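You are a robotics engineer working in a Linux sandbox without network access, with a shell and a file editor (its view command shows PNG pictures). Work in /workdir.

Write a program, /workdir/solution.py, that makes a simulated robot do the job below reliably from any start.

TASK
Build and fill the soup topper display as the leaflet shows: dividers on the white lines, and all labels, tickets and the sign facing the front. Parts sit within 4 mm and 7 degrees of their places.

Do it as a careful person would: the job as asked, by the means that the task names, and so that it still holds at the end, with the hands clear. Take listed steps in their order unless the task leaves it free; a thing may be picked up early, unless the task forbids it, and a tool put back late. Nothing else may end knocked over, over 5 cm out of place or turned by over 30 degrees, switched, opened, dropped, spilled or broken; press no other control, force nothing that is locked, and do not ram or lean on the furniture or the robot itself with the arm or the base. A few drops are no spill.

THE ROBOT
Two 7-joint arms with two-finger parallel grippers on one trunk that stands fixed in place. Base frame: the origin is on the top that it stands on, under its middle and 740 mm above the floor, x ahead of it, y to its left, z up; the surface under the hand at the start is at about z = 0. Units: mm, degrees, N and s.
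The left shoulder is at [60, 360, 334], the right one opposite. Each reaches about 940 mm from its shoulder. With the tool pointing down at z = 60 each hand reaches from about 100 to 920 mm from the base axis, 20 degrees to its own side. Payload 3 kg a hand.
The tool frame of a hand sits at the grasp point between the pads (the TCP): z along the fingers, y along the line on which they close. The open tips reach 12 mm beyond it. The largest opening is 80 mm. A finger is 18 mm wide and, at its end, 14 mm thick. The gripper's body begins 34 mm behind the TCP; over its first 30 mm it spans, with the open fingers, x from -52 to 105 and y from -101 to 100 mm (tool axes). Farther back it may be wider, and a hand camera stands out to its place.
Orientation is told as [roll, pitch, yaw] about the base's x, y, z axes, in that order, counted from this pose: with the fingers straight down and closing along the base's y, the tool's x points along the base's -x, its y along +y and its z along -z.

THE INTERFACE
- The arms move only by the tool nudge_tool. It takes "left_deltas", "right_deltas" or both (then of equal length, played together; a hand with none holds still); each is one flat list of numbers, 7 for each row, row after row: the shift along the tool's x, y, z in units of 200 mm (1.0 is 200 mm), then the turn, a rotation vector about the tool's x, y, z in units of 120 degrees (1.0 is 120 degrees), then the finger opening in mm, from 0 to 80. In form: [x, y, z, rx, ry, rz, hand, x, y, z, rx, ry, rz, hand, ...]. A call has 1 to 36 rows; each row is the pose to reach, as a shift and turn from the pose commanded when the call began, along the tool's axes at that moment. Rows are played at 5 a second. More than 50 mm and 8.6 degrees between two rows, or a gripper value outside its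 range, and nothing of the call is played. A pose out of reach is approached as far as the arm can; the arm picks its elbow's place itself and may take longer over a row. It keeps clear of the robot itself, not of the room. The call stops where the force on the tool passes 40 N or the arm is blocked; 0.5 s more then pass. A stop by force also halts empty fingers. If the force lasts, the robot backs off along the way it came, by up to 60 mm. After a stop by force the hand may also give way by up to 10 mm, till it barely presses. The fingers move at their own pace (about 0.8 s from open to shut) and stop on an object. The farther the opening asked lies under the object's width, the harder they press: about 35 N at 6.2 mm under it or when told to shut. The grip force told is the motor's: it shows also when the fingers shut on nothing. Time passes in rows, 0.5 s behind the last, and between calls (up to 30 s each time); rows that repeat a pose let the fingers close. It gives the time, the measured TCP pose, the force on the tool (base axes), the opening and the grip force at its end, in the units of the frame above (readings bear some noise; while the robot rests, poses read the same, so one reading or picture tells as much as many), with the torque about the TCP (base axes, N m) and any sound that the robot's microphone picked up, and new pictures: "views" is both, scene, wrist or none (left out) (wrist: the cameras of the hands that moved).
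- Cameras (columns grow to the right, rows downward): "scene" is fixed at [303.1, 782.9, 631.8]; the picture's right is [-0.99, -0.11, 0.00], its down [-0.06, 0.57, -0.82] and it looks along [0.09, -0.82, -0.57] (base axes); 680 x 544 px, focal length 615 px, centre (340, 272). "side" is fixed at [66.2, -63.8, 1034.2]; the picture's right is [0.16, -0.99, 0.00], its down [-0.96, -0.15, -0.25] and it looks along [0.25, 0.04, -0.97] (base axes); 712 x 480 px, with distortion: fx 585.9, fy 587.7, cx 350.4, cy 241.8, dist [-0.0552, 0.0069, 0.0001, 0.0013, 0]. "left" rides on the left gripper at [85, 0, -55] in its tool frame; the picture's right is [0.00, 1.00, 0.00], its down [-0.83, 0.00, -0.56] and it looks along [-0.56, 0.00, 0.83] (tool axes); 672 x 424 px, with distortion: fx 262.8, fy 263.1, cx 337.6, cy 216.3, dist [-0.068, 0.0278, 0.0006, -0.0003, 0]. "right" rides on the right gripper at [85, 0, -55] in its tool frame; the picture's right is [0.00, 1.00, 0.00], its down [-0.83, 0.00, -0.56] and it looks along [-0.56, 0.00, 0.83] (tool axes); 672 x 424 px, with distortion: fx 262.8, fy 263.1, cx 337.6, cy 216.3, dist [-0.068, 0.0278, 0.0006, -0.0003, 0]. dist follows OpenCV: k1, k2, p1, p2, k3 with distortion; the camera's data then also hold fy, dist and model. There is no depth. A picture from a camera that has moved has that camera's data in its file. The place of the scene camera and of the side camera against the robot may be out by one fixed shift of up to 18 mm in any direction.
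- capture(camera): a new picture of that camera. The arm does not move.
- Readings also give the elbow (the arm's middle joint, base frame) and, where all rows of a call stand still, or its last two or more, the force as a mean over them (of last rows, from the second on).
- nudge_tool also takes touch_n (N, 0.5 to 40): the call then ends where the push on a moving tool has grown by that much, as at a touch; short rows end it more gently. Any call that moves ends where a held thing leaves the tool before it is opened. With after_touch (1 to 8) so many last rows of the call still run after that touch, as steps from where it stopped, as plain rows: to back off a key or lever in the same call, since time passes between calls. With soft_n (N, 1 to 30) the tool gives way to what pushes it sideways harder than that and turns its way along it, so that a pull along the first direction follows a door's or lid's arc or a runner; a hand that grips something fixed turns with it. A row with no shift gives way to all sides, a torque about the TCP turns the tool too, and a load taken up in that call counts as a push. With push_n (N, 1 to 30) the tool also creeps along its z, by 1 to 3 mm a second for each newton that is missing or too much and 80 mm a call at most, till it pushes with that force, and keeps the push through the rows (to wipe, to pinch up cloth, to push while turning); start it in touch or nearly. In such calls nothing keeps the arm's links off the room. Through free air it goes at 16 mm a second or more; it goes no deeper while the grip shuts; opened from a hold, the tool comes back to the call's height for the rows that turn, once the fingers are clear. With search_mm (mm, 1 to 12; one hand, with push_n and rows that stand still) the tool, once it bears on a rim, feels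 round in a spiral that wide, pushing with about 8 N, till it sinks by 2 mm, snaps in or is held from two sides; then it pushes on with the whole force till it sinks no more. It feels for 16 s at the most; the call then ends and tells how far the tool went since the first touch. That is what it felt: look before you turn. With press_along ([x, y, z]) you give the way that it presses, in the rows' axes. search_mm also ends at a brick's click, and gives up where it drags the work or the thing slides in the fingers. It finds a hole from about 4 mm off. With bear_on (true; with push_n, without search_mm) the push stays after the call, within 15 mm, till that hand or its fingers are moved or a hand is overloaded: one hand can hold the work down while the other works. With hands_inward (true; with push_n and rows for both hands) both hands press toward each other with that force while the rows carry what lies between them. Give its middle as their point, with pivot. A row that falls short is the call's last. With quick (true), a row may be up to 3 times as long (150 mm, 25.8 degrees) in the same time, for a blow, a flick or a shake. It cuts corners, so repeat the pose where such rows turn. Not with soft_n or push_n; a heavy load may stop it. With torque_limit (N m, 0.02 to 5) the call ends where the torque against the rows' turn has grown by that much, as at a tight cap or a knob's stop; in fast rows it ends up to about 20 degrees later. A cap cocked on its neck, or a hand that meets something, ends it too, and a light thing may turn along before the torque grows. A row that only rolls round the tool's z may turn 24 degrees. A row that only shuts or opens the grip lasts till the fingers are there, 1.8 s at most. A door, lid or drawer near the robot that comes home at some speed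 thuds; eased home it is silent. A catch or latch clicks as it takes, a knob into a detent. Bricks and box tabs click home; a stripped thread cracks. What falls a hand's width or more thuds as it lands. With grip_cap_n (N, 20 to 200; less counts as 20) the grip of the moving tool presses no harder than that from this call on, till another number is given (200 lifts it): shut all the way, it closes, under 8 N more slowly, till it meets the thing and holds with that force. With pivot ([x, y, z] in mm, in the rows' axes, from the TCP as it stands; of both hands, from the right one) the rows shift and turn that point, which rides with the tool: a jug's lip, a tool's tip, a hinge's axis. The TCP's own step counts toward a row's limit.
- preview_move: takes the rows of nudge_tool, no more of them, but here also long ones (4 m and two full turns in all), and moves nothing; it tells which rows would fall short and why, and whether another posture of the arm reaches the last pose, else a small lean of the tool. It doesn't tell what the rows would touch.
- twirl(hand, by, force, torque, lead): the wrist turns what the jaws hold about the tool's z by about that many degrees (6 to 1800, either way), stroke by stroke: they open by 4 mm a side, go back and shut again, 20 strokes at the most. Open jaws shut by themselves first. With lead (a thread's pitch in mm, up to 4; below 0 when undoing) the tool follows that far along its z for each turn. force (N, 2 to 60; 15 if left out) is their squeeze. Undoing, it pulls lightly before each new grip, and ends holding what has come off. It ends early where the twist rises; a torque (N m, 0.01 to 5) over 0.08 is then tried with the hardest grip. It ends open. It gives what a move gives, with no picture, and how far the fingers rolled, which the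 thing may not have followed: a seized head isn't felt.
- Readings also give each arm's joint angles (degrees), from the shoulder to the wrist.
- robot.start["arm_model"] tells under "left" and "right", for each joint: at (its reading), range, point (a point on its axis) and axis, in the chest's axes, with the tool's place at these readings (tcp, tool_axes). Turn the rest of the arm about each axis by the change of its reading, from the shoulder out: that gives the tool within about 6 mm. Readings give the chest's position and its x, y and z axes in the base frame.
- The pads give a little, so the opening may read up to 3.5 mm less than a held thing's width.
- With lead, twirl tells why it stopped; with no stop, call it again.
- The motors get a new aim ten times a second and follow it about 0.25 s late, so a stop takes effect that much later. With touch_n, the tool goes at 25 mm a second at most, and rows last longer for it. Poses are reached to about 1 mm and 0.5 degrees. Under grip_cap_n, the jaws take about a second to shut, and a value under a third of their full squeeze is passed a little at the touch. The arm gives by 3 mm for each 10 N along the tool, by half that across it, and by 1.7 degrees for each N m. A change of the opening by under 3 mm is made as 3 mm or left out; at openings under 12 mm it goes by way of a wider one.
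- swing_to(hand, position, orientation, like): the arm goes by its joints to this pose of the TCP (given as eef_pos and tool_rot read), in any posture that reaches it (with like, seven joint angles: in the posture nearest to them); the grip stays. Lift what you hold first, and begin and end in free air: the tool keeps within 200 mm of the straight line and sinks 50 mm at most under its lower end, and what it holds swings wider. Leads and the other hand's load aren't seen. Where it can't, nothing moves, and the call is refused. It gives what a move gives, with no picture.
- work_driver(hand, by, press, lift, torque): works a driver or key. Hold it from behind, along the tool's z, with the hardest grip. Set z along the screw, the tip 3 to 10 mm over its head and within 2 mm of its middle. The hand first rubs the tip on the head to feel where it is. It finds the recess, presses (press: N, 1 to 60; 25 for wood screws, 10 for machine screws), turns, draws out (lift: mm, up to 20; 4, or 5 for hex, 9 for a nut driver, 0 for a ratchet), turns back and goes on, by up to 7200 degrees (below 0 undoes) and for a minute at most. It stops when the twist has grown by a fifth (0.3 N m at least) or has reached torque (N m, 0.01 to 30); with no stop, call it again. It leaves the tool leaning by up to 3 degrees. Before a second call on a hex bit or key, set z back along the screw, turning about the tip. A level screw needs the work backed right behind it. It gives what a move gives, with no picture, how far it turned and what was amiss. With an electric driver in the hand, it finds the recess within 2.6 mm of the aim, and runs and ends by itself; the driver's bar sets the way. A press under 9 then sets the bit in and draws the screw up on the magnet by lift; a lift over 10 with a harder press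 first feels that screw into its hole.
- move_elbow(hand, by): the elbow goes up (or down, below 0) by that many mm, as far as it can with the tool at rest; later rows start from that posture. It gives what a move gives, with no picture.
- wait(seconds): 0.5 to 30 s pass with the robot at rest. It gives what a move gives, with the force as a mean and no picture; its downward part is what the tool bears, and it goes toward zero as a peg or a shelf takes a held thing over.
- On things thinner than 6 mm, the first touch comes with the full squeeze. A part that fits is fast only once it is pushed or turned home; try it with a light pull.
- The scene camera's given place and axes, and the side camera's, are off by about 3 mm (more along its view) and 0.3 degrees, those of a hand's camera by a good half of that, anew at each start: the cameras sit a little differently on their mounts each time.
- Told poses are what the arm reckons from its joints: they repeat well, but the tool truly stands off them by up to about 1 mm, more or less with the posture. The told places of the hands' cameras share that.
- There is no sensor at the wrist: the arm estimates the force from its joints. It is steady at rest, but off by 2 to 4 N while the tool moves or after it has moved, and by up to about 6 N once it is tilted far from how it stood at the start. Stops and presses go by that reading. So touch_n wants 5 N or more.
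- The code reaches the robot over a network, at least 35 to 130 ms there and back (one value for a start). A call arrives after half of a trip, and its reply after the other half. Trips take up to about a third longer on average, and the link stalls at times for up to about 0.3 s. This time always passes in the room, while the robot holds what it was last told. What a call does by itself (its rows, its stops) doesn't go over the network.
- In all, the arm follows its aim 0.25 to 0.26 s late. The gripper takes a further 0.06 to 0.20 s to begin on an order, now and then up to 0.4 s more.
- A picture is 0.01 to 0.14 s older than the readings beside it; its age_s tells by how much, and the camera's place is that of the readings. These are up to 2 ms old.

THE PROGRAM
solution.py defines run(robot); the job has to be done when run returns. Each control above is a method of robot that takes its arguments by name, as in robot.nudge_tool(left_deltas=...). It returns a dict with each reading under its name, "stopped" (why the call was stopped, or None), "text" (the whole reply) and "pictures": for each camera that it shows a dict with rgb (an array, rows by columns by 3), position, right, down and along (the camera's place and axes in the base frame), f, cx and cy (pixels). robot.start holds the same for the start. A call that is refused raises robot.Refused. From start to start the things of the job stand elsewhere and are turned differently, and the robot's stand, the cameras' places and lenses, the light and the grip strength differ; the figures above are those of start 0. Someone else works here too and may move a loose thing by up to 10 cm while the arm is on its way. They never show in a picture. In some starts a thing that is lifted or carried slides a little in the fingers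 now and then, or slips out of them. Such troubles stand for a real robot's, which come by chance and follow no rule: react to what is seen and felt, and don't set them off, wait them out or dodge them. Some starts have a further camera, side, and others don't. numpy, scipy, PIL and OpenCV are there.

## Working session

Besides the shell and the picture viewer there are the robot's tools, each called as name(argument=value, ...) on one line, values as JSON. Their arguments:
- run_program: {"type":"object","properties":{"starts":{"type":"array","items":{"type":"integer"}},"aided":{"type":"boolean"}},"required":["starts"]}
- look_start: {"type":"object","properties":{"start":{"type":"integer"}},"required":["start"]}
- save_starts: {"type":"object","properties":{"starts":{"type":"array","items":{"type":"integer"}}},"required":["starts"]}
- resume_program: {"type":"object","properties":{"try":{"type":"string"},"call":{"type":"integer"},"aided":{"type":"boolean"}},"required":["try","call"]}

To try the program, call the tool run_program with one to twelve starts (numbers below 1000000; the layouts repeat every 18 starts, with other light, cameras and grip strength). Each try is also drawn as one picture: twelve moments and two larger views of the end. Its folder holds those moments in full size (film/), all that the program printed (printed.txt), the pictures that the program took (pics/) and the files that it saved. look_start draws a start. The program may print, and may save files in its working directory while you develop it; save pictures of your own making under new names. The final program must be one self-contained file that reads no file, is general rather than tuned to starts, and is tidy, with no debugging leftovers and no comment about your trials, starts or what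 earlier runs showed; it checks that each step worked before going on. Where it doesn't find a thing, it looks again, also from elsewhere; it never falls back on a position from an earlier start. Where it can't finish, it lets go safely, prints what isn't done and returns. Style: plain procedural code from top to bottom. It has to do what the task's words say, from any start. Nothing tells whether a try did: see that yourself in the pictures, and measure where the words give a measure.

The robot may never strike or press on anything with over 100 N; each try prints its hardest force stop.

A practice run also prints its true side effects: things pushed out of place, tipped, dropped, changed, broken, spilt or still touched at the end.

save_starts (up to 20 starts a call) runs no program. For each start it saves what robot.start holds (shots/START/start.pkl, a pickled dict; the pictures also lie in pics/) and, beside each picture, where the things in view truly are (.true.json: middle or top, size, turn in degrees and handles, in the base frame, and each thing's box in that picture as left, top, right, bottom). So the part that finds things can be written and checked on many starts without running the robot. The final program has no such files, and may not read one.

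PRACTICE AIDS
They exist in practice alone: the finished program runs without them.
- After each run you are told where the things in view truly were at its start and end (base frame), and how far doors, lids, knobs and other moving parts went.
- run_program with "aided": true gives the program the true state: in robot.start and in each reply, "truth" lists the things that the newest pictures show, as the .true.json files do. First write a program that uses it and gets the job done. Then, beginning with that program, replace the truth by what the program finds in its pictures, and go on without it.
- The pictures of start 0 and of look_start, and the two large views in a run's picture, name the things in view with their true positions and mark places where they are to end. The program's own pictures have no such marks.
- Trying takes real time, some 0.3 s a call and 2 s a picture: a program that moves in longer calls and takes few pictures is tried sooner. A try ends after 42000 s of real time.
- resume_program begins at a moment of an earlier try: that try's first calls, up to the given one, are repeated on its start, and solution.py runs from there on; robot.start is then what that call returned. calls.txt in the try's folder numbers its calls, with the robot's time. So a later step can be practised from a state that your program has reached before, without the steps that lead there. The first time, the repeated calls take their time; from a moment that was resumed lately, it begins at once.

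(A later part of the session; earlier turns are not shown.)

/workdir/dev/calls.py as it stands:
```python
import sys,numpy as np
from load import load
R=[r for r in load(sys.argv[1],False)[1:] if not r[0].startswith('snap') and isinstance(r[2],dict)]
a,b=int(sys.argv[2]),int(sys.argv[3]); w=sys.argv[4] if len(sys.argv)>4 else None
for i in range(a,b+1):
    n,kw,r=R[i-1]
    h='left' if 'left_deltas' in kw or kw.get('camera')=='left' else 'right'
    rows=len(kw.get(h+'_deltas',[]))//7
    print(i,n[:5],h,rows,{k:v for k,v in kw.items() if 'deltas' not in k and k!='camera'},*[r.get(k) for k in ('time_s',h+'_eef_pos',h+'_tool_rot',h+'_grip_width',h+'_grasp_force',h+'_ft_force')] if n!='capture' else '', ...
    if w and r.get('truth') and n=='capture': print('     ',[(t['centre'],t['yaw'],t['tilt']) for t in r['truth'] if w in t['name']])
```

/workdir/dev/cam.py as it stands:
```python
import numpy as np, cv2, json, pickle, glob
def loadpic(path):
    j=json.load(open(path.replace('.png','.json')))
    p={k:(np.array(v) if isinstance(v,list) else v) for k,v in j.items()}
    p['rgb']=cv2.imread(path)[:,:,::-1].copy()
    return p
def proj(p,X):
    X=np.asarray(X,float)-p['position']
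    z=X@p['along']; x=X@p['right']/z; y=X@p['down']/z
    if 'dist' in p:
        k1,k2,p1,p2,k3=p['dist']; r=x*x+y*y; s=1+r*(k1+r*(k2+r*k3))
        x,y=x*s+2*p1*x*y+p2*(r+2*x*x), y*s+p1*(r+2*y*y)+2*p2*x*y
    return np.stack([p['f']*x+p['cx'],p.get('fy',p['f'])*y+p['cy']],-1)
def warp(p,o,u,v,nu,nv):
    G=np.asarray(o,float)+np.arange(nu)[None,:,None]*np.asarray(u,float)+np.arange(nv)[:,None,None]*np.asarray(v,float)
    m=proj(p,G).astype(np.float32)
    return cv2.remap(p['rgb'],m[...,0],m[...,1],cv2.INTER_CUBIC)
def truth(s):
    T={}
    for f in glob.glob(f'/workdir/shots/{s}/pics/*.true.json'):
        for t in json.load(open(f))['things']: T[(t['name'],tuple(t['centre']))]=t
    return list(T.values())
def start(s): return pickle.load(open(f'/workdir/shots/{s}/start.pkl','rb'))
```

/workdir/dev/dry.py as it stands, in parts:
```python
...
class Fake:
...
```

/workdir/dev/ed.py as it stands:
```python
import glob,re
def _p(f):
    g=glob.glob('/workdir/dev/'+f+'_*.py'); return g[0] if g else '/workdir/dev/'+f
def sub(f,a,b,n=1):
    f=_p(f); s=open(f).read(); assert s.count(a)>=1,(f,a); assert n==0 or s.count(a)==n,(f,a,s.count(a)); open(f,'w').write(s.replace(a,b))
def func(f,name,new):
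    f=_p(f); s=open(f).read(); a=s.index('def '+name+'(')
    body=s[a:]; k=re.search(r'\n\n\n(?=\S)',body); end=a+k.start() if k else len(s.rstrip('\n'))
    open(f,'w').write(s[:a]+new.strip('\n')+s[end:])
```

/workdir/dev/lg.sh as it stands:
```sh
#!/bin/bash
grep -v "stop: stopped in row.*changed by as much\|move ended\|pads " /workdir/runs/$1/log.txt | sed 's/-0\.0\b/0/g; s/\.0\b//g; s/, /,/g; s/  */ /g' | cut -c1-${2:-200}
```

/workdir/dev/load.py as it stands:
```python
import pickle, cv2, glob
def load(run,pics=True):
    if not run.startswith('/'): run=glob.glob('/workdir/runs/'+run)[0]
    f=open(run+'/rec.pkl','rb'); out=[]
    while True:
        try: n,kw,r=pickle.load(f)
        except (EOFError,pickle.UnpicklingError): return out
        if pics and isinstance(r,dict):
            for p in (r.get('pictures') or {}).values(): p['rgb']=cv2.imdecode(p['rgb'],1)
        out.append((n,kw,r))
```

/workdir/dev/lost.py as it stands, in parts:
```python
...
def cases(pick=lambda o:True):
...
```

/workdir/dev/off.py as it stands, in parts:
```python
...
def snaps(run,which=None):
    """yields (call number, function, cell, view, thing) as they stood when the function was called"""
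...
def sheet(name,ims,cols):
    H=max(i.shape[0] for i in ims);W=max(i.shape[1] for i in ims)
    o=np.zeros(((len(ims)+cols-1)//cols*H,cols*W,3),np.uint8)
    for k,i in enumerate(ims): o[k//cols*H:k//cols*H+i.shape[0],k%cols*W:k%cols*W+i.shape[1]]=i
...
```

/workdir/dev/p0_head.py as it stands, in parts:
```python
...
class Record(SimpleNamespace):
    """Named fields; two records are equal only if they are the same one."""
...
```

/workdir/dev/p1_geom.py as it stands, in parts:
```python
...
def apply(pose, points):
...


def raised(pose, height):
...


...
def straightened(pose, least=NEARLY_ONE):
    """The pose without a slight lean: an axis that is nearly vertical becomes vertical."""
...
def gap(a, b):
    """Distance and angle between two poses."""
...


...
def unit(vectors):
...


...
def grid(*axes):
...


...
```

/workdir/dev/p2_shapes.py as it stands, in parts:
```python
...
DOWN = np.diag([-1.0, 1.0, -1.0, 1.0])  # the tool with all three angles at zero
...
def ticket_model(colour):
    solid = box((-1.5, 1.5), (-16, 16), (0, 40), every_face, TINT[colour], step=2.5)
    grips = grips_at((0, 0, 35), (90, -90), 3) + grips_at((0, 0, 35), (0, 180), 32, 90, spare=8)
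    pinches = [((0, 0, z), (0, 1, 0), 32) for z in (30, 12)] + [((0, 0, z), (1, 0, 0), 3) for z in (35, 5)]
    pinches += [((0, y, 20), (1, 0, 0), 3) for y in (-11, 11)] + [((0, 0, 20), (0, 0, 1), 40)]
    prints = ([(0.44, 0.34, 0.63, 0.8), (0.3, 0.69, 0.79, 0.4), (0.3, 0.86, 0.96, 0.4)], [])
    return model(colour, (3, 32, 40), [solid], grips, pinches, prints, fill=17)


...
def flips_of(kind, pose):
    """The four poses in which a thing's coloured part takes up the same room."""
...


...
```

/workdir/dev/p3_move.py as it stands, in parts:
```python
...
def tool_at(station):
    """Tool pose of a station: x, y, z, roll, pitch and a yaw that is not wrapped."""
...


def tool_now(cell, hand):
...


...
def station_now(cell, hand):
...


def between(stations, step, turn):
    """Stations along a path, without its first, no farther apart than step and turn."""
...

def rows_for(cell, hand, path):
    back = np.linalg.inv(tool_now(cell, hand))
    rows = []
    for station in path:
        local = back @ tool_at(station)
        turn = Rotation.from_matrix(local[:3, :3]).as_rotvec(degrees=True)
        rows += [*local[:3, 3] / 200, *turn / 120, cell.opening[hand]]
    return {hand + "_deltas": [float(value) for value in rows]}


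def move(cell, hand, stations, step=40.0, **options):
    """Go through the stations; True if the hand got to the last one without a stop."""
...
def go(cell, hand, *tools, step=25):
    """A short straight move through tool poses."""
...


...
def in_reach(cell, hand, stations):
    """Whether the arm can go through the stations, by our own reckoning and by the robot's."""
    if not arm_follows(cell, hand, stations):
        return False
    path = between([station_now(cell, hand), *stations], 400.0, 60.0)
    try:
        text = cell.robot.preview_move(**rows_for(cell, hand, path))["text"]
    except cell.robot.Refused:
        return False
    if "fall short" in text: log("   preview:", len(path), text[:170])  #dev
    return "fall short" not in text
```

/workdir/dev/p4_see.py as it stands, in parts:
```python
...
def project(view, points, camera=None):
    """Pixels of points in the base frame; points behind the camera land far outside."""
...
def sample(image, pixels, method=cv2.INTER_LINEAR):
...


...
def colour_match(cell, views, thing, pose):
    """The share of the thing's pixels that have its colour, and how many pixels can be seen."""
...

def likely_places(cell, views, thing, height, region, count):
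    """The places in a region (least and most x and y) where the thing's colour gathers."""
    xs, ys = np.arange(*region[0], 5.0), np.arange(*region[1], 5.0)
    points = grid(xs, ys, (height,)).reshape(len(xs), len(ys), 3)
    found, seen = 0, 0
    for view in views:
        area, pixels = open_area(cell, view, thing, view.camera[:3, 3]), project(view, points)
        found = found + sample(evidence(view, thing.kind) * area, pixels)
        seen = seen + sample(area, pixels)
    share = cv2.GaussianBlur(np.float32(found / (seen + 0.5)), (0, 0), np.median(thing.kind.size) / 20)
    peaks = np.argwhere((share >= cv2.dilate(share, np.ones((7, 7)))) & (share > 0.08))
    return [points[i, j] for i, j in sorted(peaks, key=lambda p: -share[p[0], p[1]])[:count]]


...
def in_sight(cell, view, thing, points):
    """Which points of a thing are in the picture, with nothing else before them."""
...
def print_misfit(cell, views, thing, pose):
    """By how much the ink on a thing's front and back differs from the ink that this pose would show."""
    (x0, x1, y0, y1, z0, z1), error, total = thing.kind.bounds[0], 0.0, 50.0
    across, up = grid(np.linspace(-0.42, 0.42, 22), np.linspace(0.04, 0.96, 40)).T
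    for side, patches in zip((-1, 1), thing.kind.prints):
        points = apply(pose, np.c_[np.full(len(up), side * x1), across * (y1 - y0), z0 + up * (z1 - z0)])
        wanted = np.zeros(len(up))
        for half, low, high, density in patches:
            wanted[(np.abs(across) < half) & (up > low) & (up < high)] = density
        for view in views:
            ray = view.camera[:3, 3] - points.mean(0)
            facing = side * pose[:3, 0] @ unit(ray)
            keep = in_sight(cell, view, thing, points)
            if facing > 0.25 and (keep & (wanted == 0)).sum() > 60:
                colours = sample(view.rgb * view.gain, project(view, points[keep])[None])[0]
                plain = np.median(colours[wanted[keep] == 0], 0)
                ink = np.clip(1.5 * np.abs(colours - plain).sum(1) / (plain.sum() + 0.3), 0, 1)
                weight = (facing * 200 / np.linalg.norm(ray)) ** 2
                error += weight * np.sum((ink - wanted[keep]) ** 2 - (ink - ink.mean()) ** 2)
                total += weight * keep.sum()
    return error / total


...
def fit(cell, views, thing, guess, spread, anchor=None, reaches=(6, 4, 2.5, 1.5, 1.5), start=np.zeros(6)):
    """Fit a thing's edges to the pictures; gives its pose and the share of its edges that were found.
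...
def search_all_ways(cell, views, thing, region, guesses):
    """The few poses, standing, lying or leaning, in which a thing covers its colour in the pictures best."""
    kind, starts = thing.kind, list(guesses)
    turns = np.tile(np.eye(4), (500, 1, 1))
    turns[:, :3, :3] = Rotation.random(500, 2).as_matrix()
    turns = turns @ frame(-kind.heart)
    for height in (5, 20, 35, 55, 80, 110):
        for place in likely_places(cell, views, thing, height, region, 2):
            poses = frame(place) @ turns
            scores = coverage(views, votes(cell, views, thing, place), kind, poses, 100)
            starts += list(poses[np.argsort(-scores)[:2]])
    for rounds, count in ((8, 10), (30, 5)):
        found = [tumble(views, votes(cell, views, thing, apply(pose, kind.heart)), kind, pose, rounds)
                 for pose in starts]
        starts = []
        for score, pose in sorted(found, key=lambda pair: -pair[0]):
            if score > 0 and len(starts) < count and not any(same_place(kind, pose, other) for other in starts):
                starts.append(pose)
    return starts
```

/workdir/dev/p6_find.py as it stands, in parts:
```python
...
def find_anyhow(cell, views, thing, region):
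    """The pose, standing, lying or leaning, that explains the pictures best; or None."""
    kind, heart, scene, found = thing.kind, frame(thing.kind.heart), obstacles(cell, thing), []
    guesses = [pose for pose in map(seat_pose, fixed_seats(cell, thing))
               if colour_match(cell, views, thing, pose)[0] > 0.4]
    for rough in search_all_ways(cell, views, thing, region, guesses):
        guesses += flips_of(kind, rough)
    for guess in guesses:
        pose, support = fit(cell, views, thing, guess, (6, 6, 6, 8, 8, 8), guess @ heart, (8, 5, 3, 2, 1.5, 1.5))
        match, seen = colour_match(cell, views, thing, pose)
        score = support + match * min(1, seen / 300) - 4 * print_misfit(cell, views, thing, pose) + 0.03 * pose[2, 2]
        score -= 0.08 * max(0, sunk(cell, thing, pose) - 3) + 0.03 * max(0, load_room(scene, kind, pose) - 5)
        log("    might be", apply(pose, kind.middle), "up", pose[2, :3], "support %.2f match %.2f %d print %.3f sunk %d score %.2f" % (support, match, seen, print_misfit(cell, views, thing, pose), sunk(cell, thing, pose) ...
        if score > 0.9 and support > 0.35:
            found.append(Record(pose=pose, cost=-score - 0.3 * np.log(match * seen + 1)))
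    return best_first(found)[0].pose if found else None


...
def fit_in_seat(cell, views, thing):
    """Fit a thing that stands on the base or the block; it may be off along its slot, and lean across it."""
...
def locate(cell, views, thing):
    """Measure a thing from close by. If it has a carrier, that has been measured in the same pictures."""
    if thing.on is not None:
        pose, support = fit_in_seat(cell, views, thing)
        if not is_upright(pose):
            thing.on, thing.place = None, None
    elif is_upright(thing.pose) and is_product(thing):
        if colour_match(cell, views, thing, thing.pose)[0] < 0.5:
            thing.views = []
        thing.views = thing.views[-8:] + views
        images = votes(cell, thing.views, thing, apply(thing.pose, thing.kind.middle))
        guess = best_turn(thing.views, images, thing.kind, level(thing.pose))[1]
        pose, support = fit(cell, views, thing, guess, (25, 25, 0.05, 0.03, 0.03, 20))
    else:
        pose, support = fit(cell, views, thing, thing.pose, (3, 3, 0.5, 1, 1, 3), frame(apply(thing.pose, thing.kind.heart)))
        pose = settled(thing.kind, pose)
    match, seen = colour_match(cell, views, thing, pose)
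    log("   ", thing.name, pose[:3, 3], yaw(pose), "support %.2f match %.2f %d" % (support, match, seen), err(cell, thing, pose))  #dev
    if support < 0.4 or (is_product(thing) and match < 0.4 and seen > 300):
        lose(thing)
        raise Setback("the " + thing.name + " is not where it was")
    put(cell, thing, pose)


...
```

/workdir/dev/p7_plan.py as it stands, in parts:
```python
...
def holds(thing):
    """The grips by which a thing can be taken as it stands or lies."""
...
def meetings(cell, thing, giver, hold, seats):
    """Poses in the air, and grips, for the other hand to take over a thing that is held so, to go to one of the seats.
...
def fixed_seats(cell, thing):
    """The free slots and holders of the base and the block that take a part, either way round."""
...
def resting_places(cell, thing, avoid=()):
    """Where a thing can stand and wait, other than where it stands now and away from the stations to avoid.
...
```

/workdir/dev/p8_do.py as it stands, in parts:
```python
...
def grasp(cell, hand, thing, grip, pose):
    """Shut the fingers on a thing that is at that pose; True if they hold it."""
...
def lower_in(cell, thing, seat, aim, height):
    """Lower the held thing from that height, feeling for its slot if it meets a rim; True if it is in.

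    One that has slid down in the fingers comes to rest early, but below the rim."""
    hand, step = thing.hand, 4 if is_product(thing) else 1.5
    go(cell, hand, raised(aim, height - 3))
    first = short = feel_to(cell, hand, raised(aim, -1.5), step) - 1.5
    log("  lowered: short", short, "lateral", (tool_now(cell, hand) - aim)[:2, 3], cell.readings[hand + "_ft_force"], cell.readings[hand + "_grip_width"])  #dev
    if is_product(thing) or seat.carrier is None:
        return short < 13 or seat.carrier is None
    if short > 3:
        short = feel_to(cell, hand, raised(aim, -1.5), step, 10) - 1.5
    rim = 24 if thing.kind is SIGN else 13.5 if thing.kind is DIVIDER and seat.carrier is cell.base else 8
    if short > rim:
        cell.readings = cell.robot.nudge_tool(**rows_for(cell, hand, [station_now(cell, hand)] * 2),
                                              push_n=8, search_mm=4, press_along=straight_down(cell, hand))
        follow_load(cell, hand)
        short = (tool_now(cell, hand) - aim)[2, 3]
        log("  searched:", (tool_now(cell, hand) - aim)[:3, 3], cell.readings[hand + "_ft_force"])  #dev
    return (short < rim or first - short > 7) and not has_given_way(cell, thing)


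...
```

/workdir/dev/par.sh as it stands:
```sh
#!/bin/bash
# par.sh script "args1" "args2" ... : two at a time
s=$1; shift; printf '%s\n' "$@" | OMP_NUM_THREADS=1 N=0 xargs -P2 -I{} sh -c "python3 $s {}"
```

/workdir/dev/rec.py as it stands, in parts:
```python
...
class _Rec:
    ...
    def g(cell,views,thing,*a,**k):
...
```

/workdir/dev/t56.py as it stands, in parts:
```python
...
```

```bash
cd /workdir/dev && ./lg.sh 024_start38 170 | grep "^\[10\(1[5-9]\|2[0-4]\)\]" | grep -v "put away" | cut -c1-150 | head -20; python3 calls.py 024_start38 1016 1026 | cut -c1-220; cat rec.py | head -80
```

```text
[1015] try green ticket left [274,118.2,18.2,0.4,20,-66.7] [274,118.2,168.2,0.4,20,-66.7] width 40 cost 308.4 room 1.8
[1019] green ticket [256.7,110,8] 114.2 support 0.90 match 0.97 3406 ERR [1.1,-0.1,-0.8] 91.2 tilt 89.5/90
[1023] gripped 39.3 31.1 [0.4,0.3,-0.6]
[1024] SETBACK the green ticket cannot be set down
1016 previ left 16 {} None None None None None None 
1017 previ left 5 {} None None None None None None 
1018 nudge left 20 {} 1216.8 [278.8, 104.9, 80.9] [0.7, 20.0, -66.7] 49.2 0.0 [-1.5, 0.1, -1.9] 
1019 captu left 0 {} 
1020 nudge left 3 {} 1218.2 [275.1, 118.5, 42.0] [0.1, 19.8, -66.8] 49.2 0.1 [0.1, 0.6, -1.0] 
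1021 nudge left 7 {'touch_n': 7} 1220.1 [275.3, 116.9, 18.5] [0.8, 20.0, -66.6] 49.2 0.1 [1.1, 0.7, 0.0] 
1022 nudge left 7 {'touch_n': 7} 1222.2 [274.8, 118.1, 14.8] [0.4, 19.6, -66.2] 49.0 0.1 [0.3, 0.6, 0.5] stopped in row 7 (left hand): the force on the tool changed by as much
1023 nudge left 3 {'grip_cap_n': 200} 1223.6 [274.8, 118.1, 14.9] [0.5, 19.6, -66.3] 39.3 31.1 [0.4, 0.3, -0.6] 
1024 nudge left 4 {} 1225.0 [274.8, 118.4, 38.7] [0.4, 19.6, -66.2] 39.3 30.7 [0.2, 0.3, -1.9] 
1025 previ left 1 {} None None None None None None 
1026 nudge left 7 {} 1227.3 [274.6, 118.0, 150.5] [0.4, 19.6, -66.2] 39.3 31.0 [0.1, 0.2, -2.3] 
# development only: records every call of a try
import pickle as _pickle, time as _time
class _Rec:
    def __init__(s, robot):
        s._r=robot; s.start=robot.start; s.Refused=robot.Refused; s._f=open('rec.pkl','wb'); s.n=0; s.truth=robot.start.get('truth'); s._put('start',{},robot.start)
    def _put(s,name,kw,r):
        if isinstance(r,dict) and r.get('pictures'):
            r=dict(r); r['pictures']={k:{**p,'rgb':cv2.imencode('.png',p['rgb'],[cv2.IMWRITE_PNG_COMPRESSION,1])[1]} for k,p in r['pictures'].items()}
        _pickle.dump((name,kw,r),s._f); s._f.flush()
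    def __getattr__(s,name):
        def call(**kw):
            try: r=getattr(s._r,name)(**kw)
            except s.Refused as e:
                s._put(name,kw,'refused: '+str(e)); log('REFUSED',name,str(e)[:200]); raise
            s.n+=1
            if r.get('truth'): s.truth=r['truth']
            s._put(name,kw,r)
            if r.get('stopped'): log('   stop:',r['stopped'][:150])
            for l in r['text'].split('\n'):
                if name!='preview_move' and ('reach' in l or 'hear' in l or 'sound' in l.lower()): log('   text:',l[:200])
            return r
        return call
_log=[None,None]
def log(*a):
    if _log[0] is None: _log[0]=open('log.txt','w')
    a=[np.round(x,1).tolist() if isinstance(x,(np.ndarray,float)) else x for x in a]
    print('[%d]'%(_log[1].n if _log[1] else 0),*a,file=_log[0],flush=True)
_run=run
def run(robot):
    import traceback
    _log[1]=_Rec(robot); t=_time.process_time()
    try: _run(_log[1])
    except Exception:
        log(traceback.format_exc()); print(traceback.format_exc()[-400:])
    log('cpu',_time.process_time()-t)
def yaw(p): return float(np.degrees(np.arctan2(p[1,0],p[0,0])))
def vec(T): return np.r_[T[:3,3],Rotation.from_matrix(T[:3,:3]).as_rotvec(degrees=True)]
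def err(cell,thing,pose):
    T=getattr(cell.robot,'truth',None) or []; w=thing.name.split(); c=apply(pose,thing.kind.middle)
    T=[t for t in T if w[0] in t['name'] and w[-1] in t['name']]
    if not T: return ''
    t=min(T,key=lambda t:np.linalg.norm(t['centre']-c)); d=wrap(yaw(pose)-t['yaw']-90)
    if thing.kind is DIVIDER: d=wrap(2*d)/2
    return 'ERR %s %.1f tilt %.1f/%s'%(np.round(c-t['centre'],1).tolist(),d,np.degrees(np.arccos(min(1,pose[2,2]))),t['tilt'])
def _snap(name):
    f=globals()[name]
    def g(cell,views,thing,*a,**k):
        view=views[-1] if isinstance(views,list) else views
        ix=lambda t:None if t is None else [o is t for o in cell.things].index(True)
        st=dict(things=[(t.name,t.pose,ix(t.on),t.place,t.hand,t.in_tool,t.grip and dict(vars(t.grip)),{q:getattr(t,q) for q in ('last_pose',) if hasattr(t,q)}) for t in cell.things],thing=ix(thing),
                correction=dict(cell.correction),grey=dict(cell.grey),hand=view.hand,bench=cell.bench_middle,args=(a,k),views=[(v.number,v.camera) for v in (views if isinstance(views,list) else [views])])
        _log[1]._put('snap:'+name,st,None)
        return f(cell,views,thing,*a,**k)
    globals()[name]=g
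for _n in ('locate','locate_load','find_anyhow'): _snap(_n)
_look=look
def look(cell,hand):
    v=_look(cell,hand); v.number=_log[1].n; return v
```

```bash
cd /workdir/dev && cat > e9.py <<'E'
from ed import *
func('p3','rows_for','''
def rows_for(cell, hand, path):
    """The rows for a path; their rotation vectors go on growing beyond half a turn."""
    back, turn, rows = np.linalg.inv(tool_now(cell, hand)), np.zeros(3), []
    for station in path:
        local = back @ tool_at(station)
        short = Rotation.from_matrix(local[:3, :3]).as_rotvec(degrees=True)
        turn = min(short, short - 360 * unit(short), key=lambda way: np.linalg.norm(way - turn))
        rows += [*local[:3, 3] / 200, *turn / 120, cell.opening[hand]]
    return {hand + "_deltas": [float(value) for value in rows]}
''')
sub('p3','''    path = between([station_now(cell, hand), *stations], 400.0, 60.0)
''','''    paths = [between([station_now(cell, hand), *stations], 400, turn) for turn in (25, 40, 60)]
    path = next((path for path in paths if len(path) <= 36), paths[-1])
''')
E
python3 e9.py; cat > t59.py <<'E'
from dry import *
import off
def at(run,n,which='locate'):
    for m,f,cell,v,t in snaps(run,which):
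        if m==n: break
    R=Fake(0); R.start=cell.robot.start; R.truth=cell.robot.truth; R.r=cell.readings; cell.robot=R
    return cell,t,R
if __name__=='__main__':
    cell,t,R=at('024_start38',1019); cell.parked['right']=True; cell.working='left'; off.VERB=True
    R.r=cell.readings={**cell.readings,'left_eef_pos':[274.8,118.1,14.9],'left_tool_rot':[0.5,19.6,-66.3]}
    tool=tool_now(cell,'left'); g=min(holds(t),key=lambda g:sum(gap(straightened(t.pose)@g.pose,tool))); print(gap(straightened(t.pose)@g.pose,tool),g.width)
    R.width=39.3; grasp(cell,'left',t,g,straightened(t.pose)); print(np.round(t.in_tool,2)); print(np.round(straightened(DOWN@t.in_tool,0),2))
    go(cell,'left',raised(tool,24))
    hold=Record(pose=np.linalg.inv(t.in_tool),width=40); print(len(meetings(cell,t,'left',hold,resting_places(cell,t))),len(meetings(cell,t,'left',g,resting_places(cell,t))))
E
python3 t59.py
```

```text
(3.4120770591216947, 0.5375683643743254) 40
  gripped 39.3 0.0 [-1.5, 0.1, -1.9]
[[  0.72  -0.69  -0.    -1.89]
 [ -0.    -0.     1.   -20.  ]
 [ -0.69  -0.72  -0.     6.51]
 [  0.     0.     0.     1.  ]]
[[ -1.     0.     0.     1.89]
 [ -0.     0.     1.   -20.  ]
 [ -0.     1.    -0.    -6.51]
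 [  0.     0.     0.     1.  ]]
0 58
```

```bash
cd /workdir/dev && python3 - <<'E'
from lost import *
print([ (tag,t.name[:9]) for tag,cell,V,t,reg,tr in cases(lambda o:o['run']>='024')])
E
python3 t56.py 024_start39 437 v | cut -c1-170 | head -24
```

```text
[('024_36:185', 'green tic'), ('024_38:43', 'divider'), ('024_38:78', 'divider'), ('024_38:157', 'divider'), ('024_38:201', 'divider'), ('024_38:250', 'divider'), ('024_38:459', 'yellow ti'), ('024_38:475', 'yellow ti'), ('024_38:524', 'yellow ti'), ('024_38:607', 'yellow ti'), ('024_38:842', 'green tic'), ('024_38:864', 'green tic'), ('024_38:989', 'green tic'), ('024_39:370', 'crouton c'), ('024_39:403', 'crouton c'), ('024_39:541', 'crouton c'), ('024_43:157', 'yellow ti'), ('024_43:184', 'yellow ti'), ('024_43:215', 'yellow ti'), ('024_43:260', 'yellow ti'), ('024_43:301', 'yellow ti'), ('024_43:424', 'yellow ti')]
437 crouton carton False 1.0s
```

```bash
cd /workdir/dev && python3 t56.py 024_start39 403 437 | cut -c1-170 | head; ./lg.sh 024_start39 150 | grep "^\[4[0-4]" | grep -v "might be\|preview\|arm cannot" | head -30
```

```text
403 crouton carton ERR [-0.6, -0.6, 1.5] 124.7 tilt 90.4/90 6.4s
437 crouton carton False 0.9s
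[42] base [418,8.7,-1.2] 0 support 0.94 swell 0.09
[42] base [418.8,7.4,-1.2] 0 support 0.88 swell 0.05
[42] STEP divider [0,24] 66.4 
[42] try divider right [276.8,223.1,40.6,0,0,-6.7] [418.7,31.4,41.8,-0.1,-0.1,0] width 4 cost 0.2 room 8
[43] unwound [35,9,22,131,-22,43,114] [56,8,1,131,-18,42,111] [53,8,4,131,-18,42,111] room 30
[400] unwound [48,-18,-36,163,-9,22,-28] [18,-15,0,163,16,23,-47] [18,-15,-1,163,15,23,-46] room 30
[403] refound crouton carton [503.4,-159.6,21.5] up [1,0,0] None ERR [-0.6,-0.6,1.5] 124.7 tilt 90.4/90
[403] STAND UP crouton carton
[403] try crouton carton right [525.8,-182.5,20.9,0,20,-45.6] [627.4,-360.7,20,0,20,-45.6] width 52 cost 102.6 room 0.1
[404] unwound [-6,0,46,142,-19,39,105] [39,0,0,142,-19,39,104] [-6,0,45,142,-19,39,105] room 30
[406] unwound [-6,0,45,142,-19,39,105] [39,0,0,142,-19,39,104] [-6,0,45,142,-19,39,105] room 30
[409] crouton carton [471.2,-126.8,20.9] -100.3 support 0.00 match 0.00 0 ERR [-0.6,-0.6,0.6] 124.7 tilt 90.4/90
[409] SETBACK the crouton carton is not where it was
[412] unwound [-24,10,40,128,12,54,52] [13,8,0,127,20,56,46] [13,8,1,127,20,56,47] room 30
[419] unwound [38,0,-29,141,19,40,-106] [11,0,-2,141,18,40,-106] [38,0,-29,141,19,40,-106] room 30
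[424] unwound [43,3,-17,139,17,32,111] [28,3,-2,139,15,32,113] [30,3,-4,139,15,32,112] room 30
[438] unwound [37,-17,-23,163,1,22,-36] [19,-15,-1,163,15,22,-46] [19,-15,-1,163,15,22,-46] room 30
[441] unwound [-8,-33,-34,130,-18,78,5] [-49,-26,-1,131,0,75,-10] [-49,-26,-1,131,0,75,-10] room 30
[445] unwound [-23,-14,29,119,9,102,3] [6,-12,2,119,5,101,8] [3,-12,5,120,5,102,8] room 30
```

View /workdir/view/a.png

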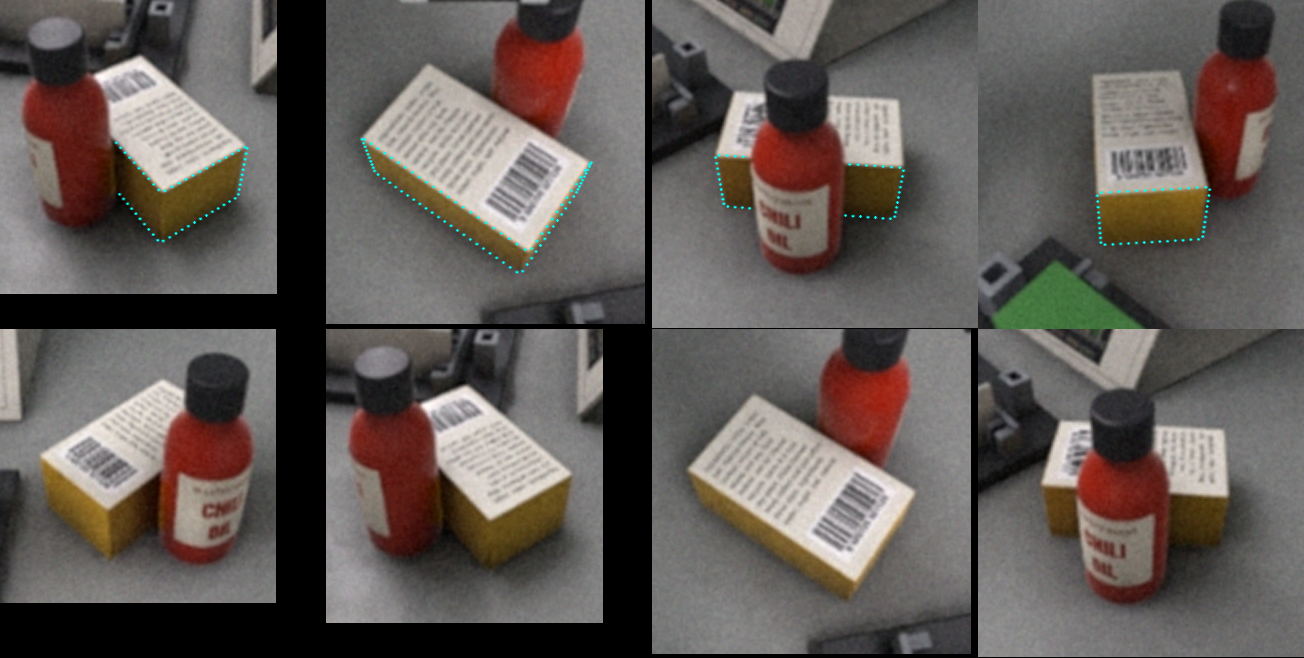

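```bash
cd /workdir/dev && cat > e10.py <<'E'
from ed import *
sub('p4','''def likely_places(cell, views, thing, height, region, count):
    """The places in a region (least and most x and y) where the thing's colour gathers."""''','''def likely_places(cell, views, thing, height, region, count, least=0.08):
    """The places in a region (least and most x and y) where at least that share of the pixels has the thing's colour."""''')
sub('p4','(share > 0.08))','(share > least))')
sub('p4','likely_places(cell, views, thing, height, region, 2):','likely_places(cell, views, thing, height, region, 2, 0.025):')
sub('p6','''    guesses = [pose for pose in map(seat_pose, fixed_seats(cell, thing))
               if colour_match(cell, views, thing, pose)[0] > 0.4]
''','''    guesses = [pose for pose in [*map(seat_pose, fixed_seats(cell, thing)), thing.last_pose]
               if pose is not None and colour_match(cell, views, thing, pose)[0] > 0.4]
''')
sub('p6','''    else:
        pose, support = fit(cell, views, thing, thing.pose, (3, 3, 0.5''','''    elif colour_match(cell, views, thing, thing.pose)[1] < 150:  # it shows too little of its colour to be measured
        return
    else:
        pose, support = fit(cell, views, thing, thing.pose, (3, 3, 0.5''')
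E
python3 e10.py; python3 t56.py 024_start39 437 498 | cut -c1-170 | head; ./par.sh t57.py 0 1
```

```text
437 crouton carton ERR [-0.5, -0.5, 1.2] 123.2 tilt 90.4/90 2.6s
498 crouton carton ERR [-0.7, -0.8, 1.4] 122.1 tilt 90.3/90 2.7s
['0'] bottle 2/2 carton 5/5 divider 13/13 sign 1/1 ticket 8/8 159s

['1'] bottle 3/3 carton 4/4 divider 19/19 sign 0/2 ticket 11/12 203s
023_29:1251 sign none; 023_29:1305 sign none; 024_38:607 yellow ti [0 1 1] 0/180 y-179
```

```bash
cd /workdir/dev && python3 t57.py d v 024_38:607 | sort -t' ' -k1,1 | awk '{print}' | cut -c1-175 | grep -v "score -\|score 0" | head -12
```

```text
    might be [289.2, 3.0, 33.5] up [-0.0, -0.0, -1.0] support 0.94 match 0.92 1958 print 0.148 sunk 4 score 1.15 ERR [0.2, 1.0, 1.5] 0.4 tilt 179.8/180
    might be [289.2, 3.0, 33.5] up [-0.0, 0.0, 1.0] support 0.94 match 0.92 1957 print 0.155 sunk 4 score 1.18 ERR [0.2, 1.0, 1.5] 0.5 tilt 0.2/180
    might be [289.2, 3.0, 33.5] up [-0.0, 0.0, 1.0] support 0.94 match 0.92 1958 print 0.155 sunk 4 score 1.18 ERR [0.2, 1.0, 1.5] 0.5 tilt 0.2/180
    might be [289.2, 3.0, 33.5] up [0.0, -0.0, 1.0] support 0.94 match 0.92 1957 print 0.021 sunk 3 score 1.73 ERR [0.2, 1.0, 1.5] -179.5 tilt 0.1/180
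    might be [289.2, 3.0, 33.5] up [0.0, -0.0, 1.0] support 0.94 match 0.92 1957 print 0.021 sunk 3 score 1.73 ERR [0.2, 1.0, 1.5] -179.5 tilt 0.2/180
    might be [289.2, 3.0, 33.5] up [0.0, -0.0, 1.0] support 0.94 match 0.92 1958 print 0.021 sunk 3 score 1.73 ERR [0.2, 1.0, 1.5] -179.5 tilt 0.2/180
    might be [289.2, 3.0, 33.5] up [0.0, 0.0, -1.0] support 0.94 match 0.92 1958 print 0.015 sunk 3 score 1.70 ERR [0.2, 1.0, 1.5] -179.5 tilt 179.8/180
    might be [519.9, 29.3, 47.4] up [0.1, 0.9, 0.5] support 0.49 match 0.81 513 print 0.035 sunk 0 score 1.17 ERR [230.9, 27.3, 15.4] -125.7 tilt 60.0/180
    might be [520.5, 29.9, 47.2] up [0.0, -0.9, -0.5] support 0.49 match 0.81 500 print 0.034 sunk 0 score 1.15 ERR [231.5, 27.9, 15.2] -123.5 tilt 120.4/180
    might be [522.8, 33.6, 41.9] up [-0.0, -0.5, -0.9] support 0.56 match 0.76 424 print 0.025 sunk 0 score 1.18 ERR [233.8, 31.6, 9.9] 63.2 tilt 149.4/180
    might be [522.8, 33.6, 41.9] up [0.0, 0.5, -0.9] support 0.58 match 0.76 424 print 0.016 sunk 0 score 1.23 ERR [233.8, 31.6, 9.9] -116.9 tilt 149.4/180
    might be [522.8, 33.7, 41.9] up [-0.0, 0.5, 0.9] support 0.56 match 0.76 424 print 0.043 sunk 0 score 1.16 ERR [233.8, 31.7, 9.9] 63.3 tilt 30.6/180
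```

View /workdir/view/a.png

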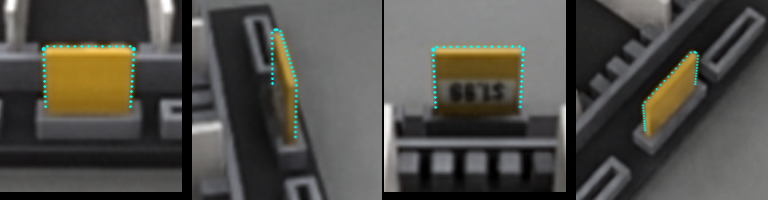

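```bash
cd /workdir/dev && cat > t60.py <<'E'
from lost import *
ims=[]; out=[]
for run in ('023_start31','023_start28','022_start19','022_start22','023_start30'):
    try: S=list(snaps(run,'locate'))
    except Exception as e: print(run,e); continue
    for n,f,cell,v,t in S:
        if 'ticket' in t.name and t.on is not None:
            p=fit_in_seat(cell,cell.views,t)[0]; F=flips_of(t.kind,p); m=[print_misfit(cell,cell.views,t,q) for q in F]
            if abs(m[0]-m[1])>0.004:
                out.append('%s %d'%(t.name[0],1000*(m[2]-m[0])))
                v=cell.views[0]; a,u=grid(np.linspace(1,0,80),np.linspace(.5,-.5,64)).T
                pts=apply(p,np.c_[np.full(len(a),-1.5),u*32,a*40]); im=sample(v.rgb*v.gain,project(v,pts).reshape(80,64,2),cv2.INTER_CUBIC)
                ims.append(cv2.resize(np.uint8(np.clip(im[...,::-1]*125,0,255)),None,fx=1.5,fy=1.5))
print(out)
out=[]
for tag,cell,V,t,reg,tr in cases(lambda o:'ticket' in o['name']):
    p=find_anyhow(cell,V,t,reg); F=flips_of(t.kind,p); m=[print_misfit(cell,V,t,q) for q in F]; out.append('%s %s'%(tag,np.int32(1000*np.array(m)).tolist()))
    v=max(V,key=lambda v:-p[:3,0]@unit(v.camera[:3,3]-p[:3,3])); a,u=grid(np.linspace(1,0,80),np.linspace(.5,-.5,64)).T
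    pts=apply(p,np.c_[np.full(len(a),-1.5),u*32,a*40]); im=sample(v.rgb*v.gain,project(v,pts).reshape(80,64,2),cv2.INTER_CUBIC)
    ims.append(cv2.resize(np.uint8(np.clip(im[...,::-1]*125,0,255)),None,fx=1.5,fy=1.5))
print('; '.join(out)); sheet('a',ims[-48:],12)
E
python3 t60.py
```

```text
['y -10', 'y -5']
016_6:355 [44, 144, 66, 148]; 018_14:390 [12, 186, 12, 171]; 023_29:247 [-15, 132, 63, 132]; 023_29:270 [-16, 123, 58, 123]; 023_29:351 [-2, 140, 72, 140]; 023_29:419 [23, 154, 23, 132]; 024_36:185 [1, 197, 1, 196]; 024_38:459 [0, 198, 0, 199]; 024_38:475 [1, 197, 1, 197]; 024_38:524 [3, 194, 3, 192]; 024_38:607 [20, 155, 15, 147]; 024_38:842 [-19, 120, 48, 120]; 024_38:864 [15, 80, 77, 80]; 024_38:989 [1, 194, 1, 198]; 024_43:157 [-11, 72, 12, 72]; 024_43:184 [20, 65, 43, 65]; 024_43:215 [20, 61, 45, 61]; 024_43:260 [7, 68, 32, 68]; 024_43:301 [3, 64, 33, 64]; 024_43:424 [8, 67, 32, 67]
```

View /workdir/view/a.png

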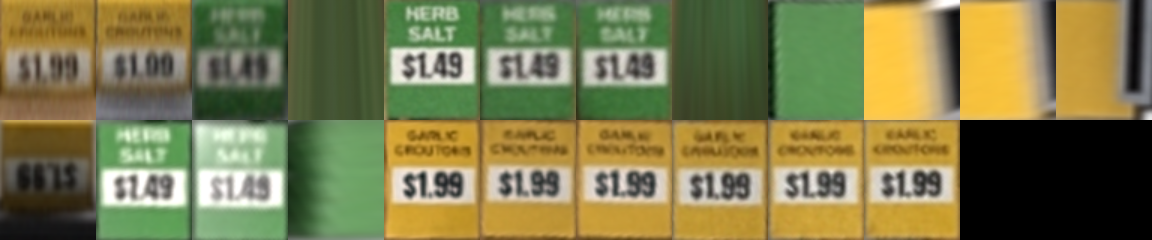

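```bash
cd /workdir/dev && cat > t61.py <<'E'
from lost import *
def prof(cell,V,t,p):
    v=max(V,key=lambda v:-p[:3,0]@unit(v.camera[:3,3]-p[:3,3]))
    if -p[:3,0]@unit(v.camera[:3,3]-p[:3,3])<.35: return
    a,u=grid(np.linspace(.02,.98,25),np.linspace(-.3,.3,20)).T
    pts=apply(p,np.c_[np.full(len(a),-1.5),u*32,a*40]); c=sample(v.rgb*v.gain,project(v,pts).reshape(25,20,2))
    a,u=grid(np.linspace(.68,.95,10),(-.42,.42)).T
    plain=np.median(sample(v.rgb*v.gain,project(v,apply(p,np.c_[np.full(len(a),-1.5),u*32,a*40]))[None])[0],0)
    ink=np.clip(1.5*np.abs(c-plain).sum(-1)/(plain.sum()+.3),0,1).mean(1); print(t.name[0],' '.join('%2d'%x for x in ink*100))
for run in ('023_start31','023_start28','023_start30','023_start27','023_start26','022_start19','022_start22'):
    try: S=list(snaps(run,'locate'))
    except Exception as e: continue
    for n,f,cell,v,t in S:
        if 'ticket' in t.name and t.on is not None: prof(cell,cell.views,t,fit_in_seat(cell,cell.views,t)[0])
    for n,f,cell,v,t in snaps(run,'locate_load'):
        if 'herb' in t.name and all(o.on is cell.base for o in cell.things if 'ticket' in o.name):
            for o in cell.things:
                if 'ticket' in o.name and in_sight(cell,v,o,apply(o.pose,[(0,0,30)]))[0] and run[-1] in '17': prof(cell,[v],o,fit_in_seat(cell,[v],o)[0])
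            break
for tag,cell,V,t,reg,tr in cases(lambda o:o['tag'] in('024_38:607','024_43:157','024_43:424','016_6:355','023_29:247')): prof(cell,V,t,find_anyhow(cell,V,t,reg))
E
python3 t61.py
```

```text
y 28 31 31 32 35 35 34 37 44 49 51 53 50 39 31 16  3 14 24 14 15 22 13  3 15
y 57 55 59 60 58 54 47 42 44 56 59 60 58 47 38 22  9 15 28 14 11 20 11  3 22
g 21 33 35 32 26 14 38 88 79 64 63 62 66 87 93 47 56 63 52 37 53 85 87 64 60
g 15 13 12 13 11 12 13 100 100 64 73 69 65 73 100 34 41 65 62 35 15 80 85 72 10
y 95 89 86 79 72 72 74 66 59 49 55 64 63 58 56 46 33 16 11  8  5  4  7 16 79
y 13  4  6  5  5  5  3 31 58 67 64 74 70 68 60 20  1 11 40 30  8 34 31  2 13
y 17  3  5  5  6  5  2 23 57 55 59 62 64 62 50 27  2  6 35 33  7 27 26  3  9
```

```bash
cd /workdir/dev && cat > e11.py <<'E'
from ed import *
sub('p2','''    prints = ([(0.44, 0.34, 0.63, 0.8), (0.3, 0.69, 0.79, 0.4), (0.3, 0.86, 0.96, 0.4)], [])
''','''    words = 0.24 if colour == "yellow" else 0.5
    prints = ([(0.44, 0.32, 0.63, 0.7), (0.32, 0.69, 0.8, words), (0.3, 0.84, 0.93, words)], [])
''')
sub('p6',' + 0.03 * pose[2, 2]',' + 0.004 * pose[2, 2]')
E
python3 e11.py; python3 t60.py; python3 t57.py ticket
```

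```text
['y 4', 'y 12']
016_6:355 [32, 129, 59, 131]; 018_14:390 [12, 158, 12, 135]; 023_29:247 [-40, 132, 61, 132]; 023_29:270 [-42, 123, 55, 123]; 023_29:351 [-28, 140, 67, 140]; 023_29:419 [23, 129, 23, 102]; 024_36:185 [1, 178, 1, 178]; 024_38:459 [0, 155, 0, 156]; 024_38:475 [1, 154, 1, 154]; 024_38:524 [3, 149, 3, 148]; 024_38:607 [2, 123, 8, 128]; 024_38:842 [-44, 120, 48, 120]; 024_38:864 [-12, 80, 67, 80]; 024_38:989 [1, 175, 1, 179]; 024_43:157 [-33, 72, 1, 72]; 024_43:184 [-2, 65, 27, 65]; 024_43:215 [-5, 61, 28, 61]; 024_43:260 [-19, 68, 19, 68]; 024_43:301 [-22, 64, 19, 64]; 024_43:424 [-17, 67, 20, 67]
['ticket'] ticket 19/20 113s
024_38:607 yellow ti [0 1 1] 0/180 y-179
```

```bash
cd /workdir/dev && python3 - <<'E'
from ed import *
sub('p2','(0.44, 0.32, 0.63, 0.7), (0.32, 0.69, 0.8, words), (0.3, 0.84, 0.93, words)','(0.44, 0.33, 0.67, 0.6), (0.32, 0.7, 0.8, words), (0.3, 0.84, 0.93, words)')
E
python3 t60.py
```

```text
['y -11', 'y -5']
016_6:355 [43, 110, 51, 111]; 018_14:390 [12, 131, 12, 82]; 023_29:247 [-16, 132, 39, 132]; 023_29:270 [-15, 123, 30, 123]; 023_29:351 [-2, 140, 45, 140]; 023_29:419 [23, 110, 23, 60]; 024_36:185 [1, 137, 1, 137]; 024_38:459 [0, 114, 0, 115]; 024_38:475 [1, 114, 1, 114]; 024_38:524 [3, 109, 3, 108]; 024_38:607 [-1, 98, 2, 105]; 024_38:842 [-18, 120, 26, 120]; 024_38:864 [3, 80, 41, 80]; 024_38:989 [1, 134, 1, 137]; 024_43:157 [-24, 72, -19, 72]; 024_43:184 [-5, 65, 1, 65]; 024_43:215 [-6, 61, 1, 61]; 024_43:260 [-13, 68, -7, 68]; 024_43:301 [-16, 64, -8, 64]; 024_43:424 [-13, 67, -7, 67]
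```

```bash
cd /workdir/dev && grep -n "0.33, 0.67" p2_shapes.py | cut -c1-140; python3 - <<'E'
from ed import *
sub('p4','''            if facing > 0.25 and (keep & (wanted == 0)).sum() > 60:''','''            if facing > 0.25 and (keep & (wanted < 0.55)).sum() > 60:''')
sub('p4','colours[wanted[keep] == 0]','colours[wanted[keep] < 0.55]')
E
python3 t60.py
```

```text
95:    prints = ([(0.44, 0.33, 0.67, 0.6), (0.32, 0.7, 0.8, words), (0.3, 0.84, 0.93, words)], [])
['y -2', 'y 0']
016_6:355 [44, 126, 55, 125]; 018_14:390 [12, 129, 12, 84]; 023_29:247 [-5, 132, 37, 132]; 023_29:270 [-4, 123, 29, 123]; 023_29:351 [5, 140, 45, 140]; 023_29:419 [23, 104, 23, 65]; 024_36:185 [1, 139, 1, 139]; 024_38:459 [0, 116, 0, 116]; 024_38:475 [1, 114, 1, 115]; 024_38:524 [3, 110, 3, 109]; 024_38:607 [-1, 98, 3, 104]; 024_38:842 [-10, 120, 25, 120]; 024_38:864 [25, 80, 37, 80]; 024_38:989 [1, 137, 1, 140]; 024_43:157 [-27, 72, -17, 72]; 024_43:184 [-5, 65, 7, 65]; 024_43:215 [-6, 61, 4, 61]; 024_43:260 [-15, 68, -3, 68]; 024_43:301 [-17, 64, -5, 64]; 024_43:424 [-14, 67, -2, 67]
```

```bash
cd /workdir/dev && python3 - <<'E'
from ed import *
sub('p2','(0.44, 0.33, 0.67, 0.6), (0.32, 0.7, 0.8, words), (0.3, 0.84, 0.93, words)','(0.44, 0.3, 0.7, 0.6), (0.27, 0.76, 0.93, words)')
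E
python3 t60.py | cut -c1-700
```

```text
['y -1', 'y -1']
016_6:355 [37, 128, 54, 125]; 018_14:390 [12, 123, 12, 96]; 023_29:247 [-15, 132, 26, 132]; 023_29:270 [-18, 123, 24, 123]; 023_29:351 [-5, 140, 38, 140]; 023_29:419 [23, 97, 23, 77]; 024_36:185 [1, 145, 1, 145]; 024_38:459 [0, 129, 0, 129]; 024_38:475 [1, 128, 1, 128]; 024_38:524 [3, 122, 3, 122]; 024_38:607 [-4, 105, -1, 109]; 024_38:842 [-23, 120, 18, 120]; 024_38:864 [10, 80, 32, 80]; 024_38:989 [1, 143, 1, 145]; 024_43:157 [-27, 72, -19, 72]; 024_43:184 [-2, 65, 7, 65]; 024_43:215 [-4, 61, 4, 61]; 024_43:260 [-13, 68, -2, 68]; 024_43:301 [-14, 64, -4, 64]; 024_43:424 [-11, 67, -1, 67]
```

```bash
cd /workdir/dev && cat > t62.py <<'E'
from lost import *
ims=[]
def show(cell,V,t,pose):
    across,up=grid(np.linspace(-0.42,0.42,22),np.linspace(0.04,0.96,40)).T
    pts=apply(pose,np.c_[np.full(len(up),-1.5),across*32,up*40])
    for view in V:
        if -pose[:3,0]@unit(view.camera[:3,3]-pts.mean(0))>.25:
            keep=in_sight(cell,view,t,pts); c=sample(view.rgb*view.gain,project(view,pts)[None])[0]
            plain=np.median(c[keep&((up<.3)|(up>.7))],0); ink=np.clip(1.5*np.abs(c-plain).sum(1)/(plain.sum()+.3),0,1)
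            a=np.uint8(np.clip(c[:,::-1]*200,0,255)); b=np.uint8(np.c_[ink,ink,ink]*255); b[~keep]=(120,0,0)
            ims.append(cv2.resize(np.hstack([x.reshape(22,40,3).transpose(1,0,2)[::-1,::-1] for x in (a,b)]),None,fx=6,fy=5,interpolation=cv2.INTER_NEAREST))
for run in ('023_start31','023_start28','023_start30'):
    for n,f,cell,v,t in snaps(run,'locate'):
        if 'yellow' in t.name and t.on is not None: show(cell,cell.views,t,fit_in_seat(cell,cell.views,t)[0])
for tag,cell,V,t,reg,tr in cases(lambda o:o['tag'] in('024_38:607',)): show(cell,V,t,find_anyhow(cell,V,t,reg))
sheet('a',ims,4)
E
python3 t62.py
```

```text
(no output)
```

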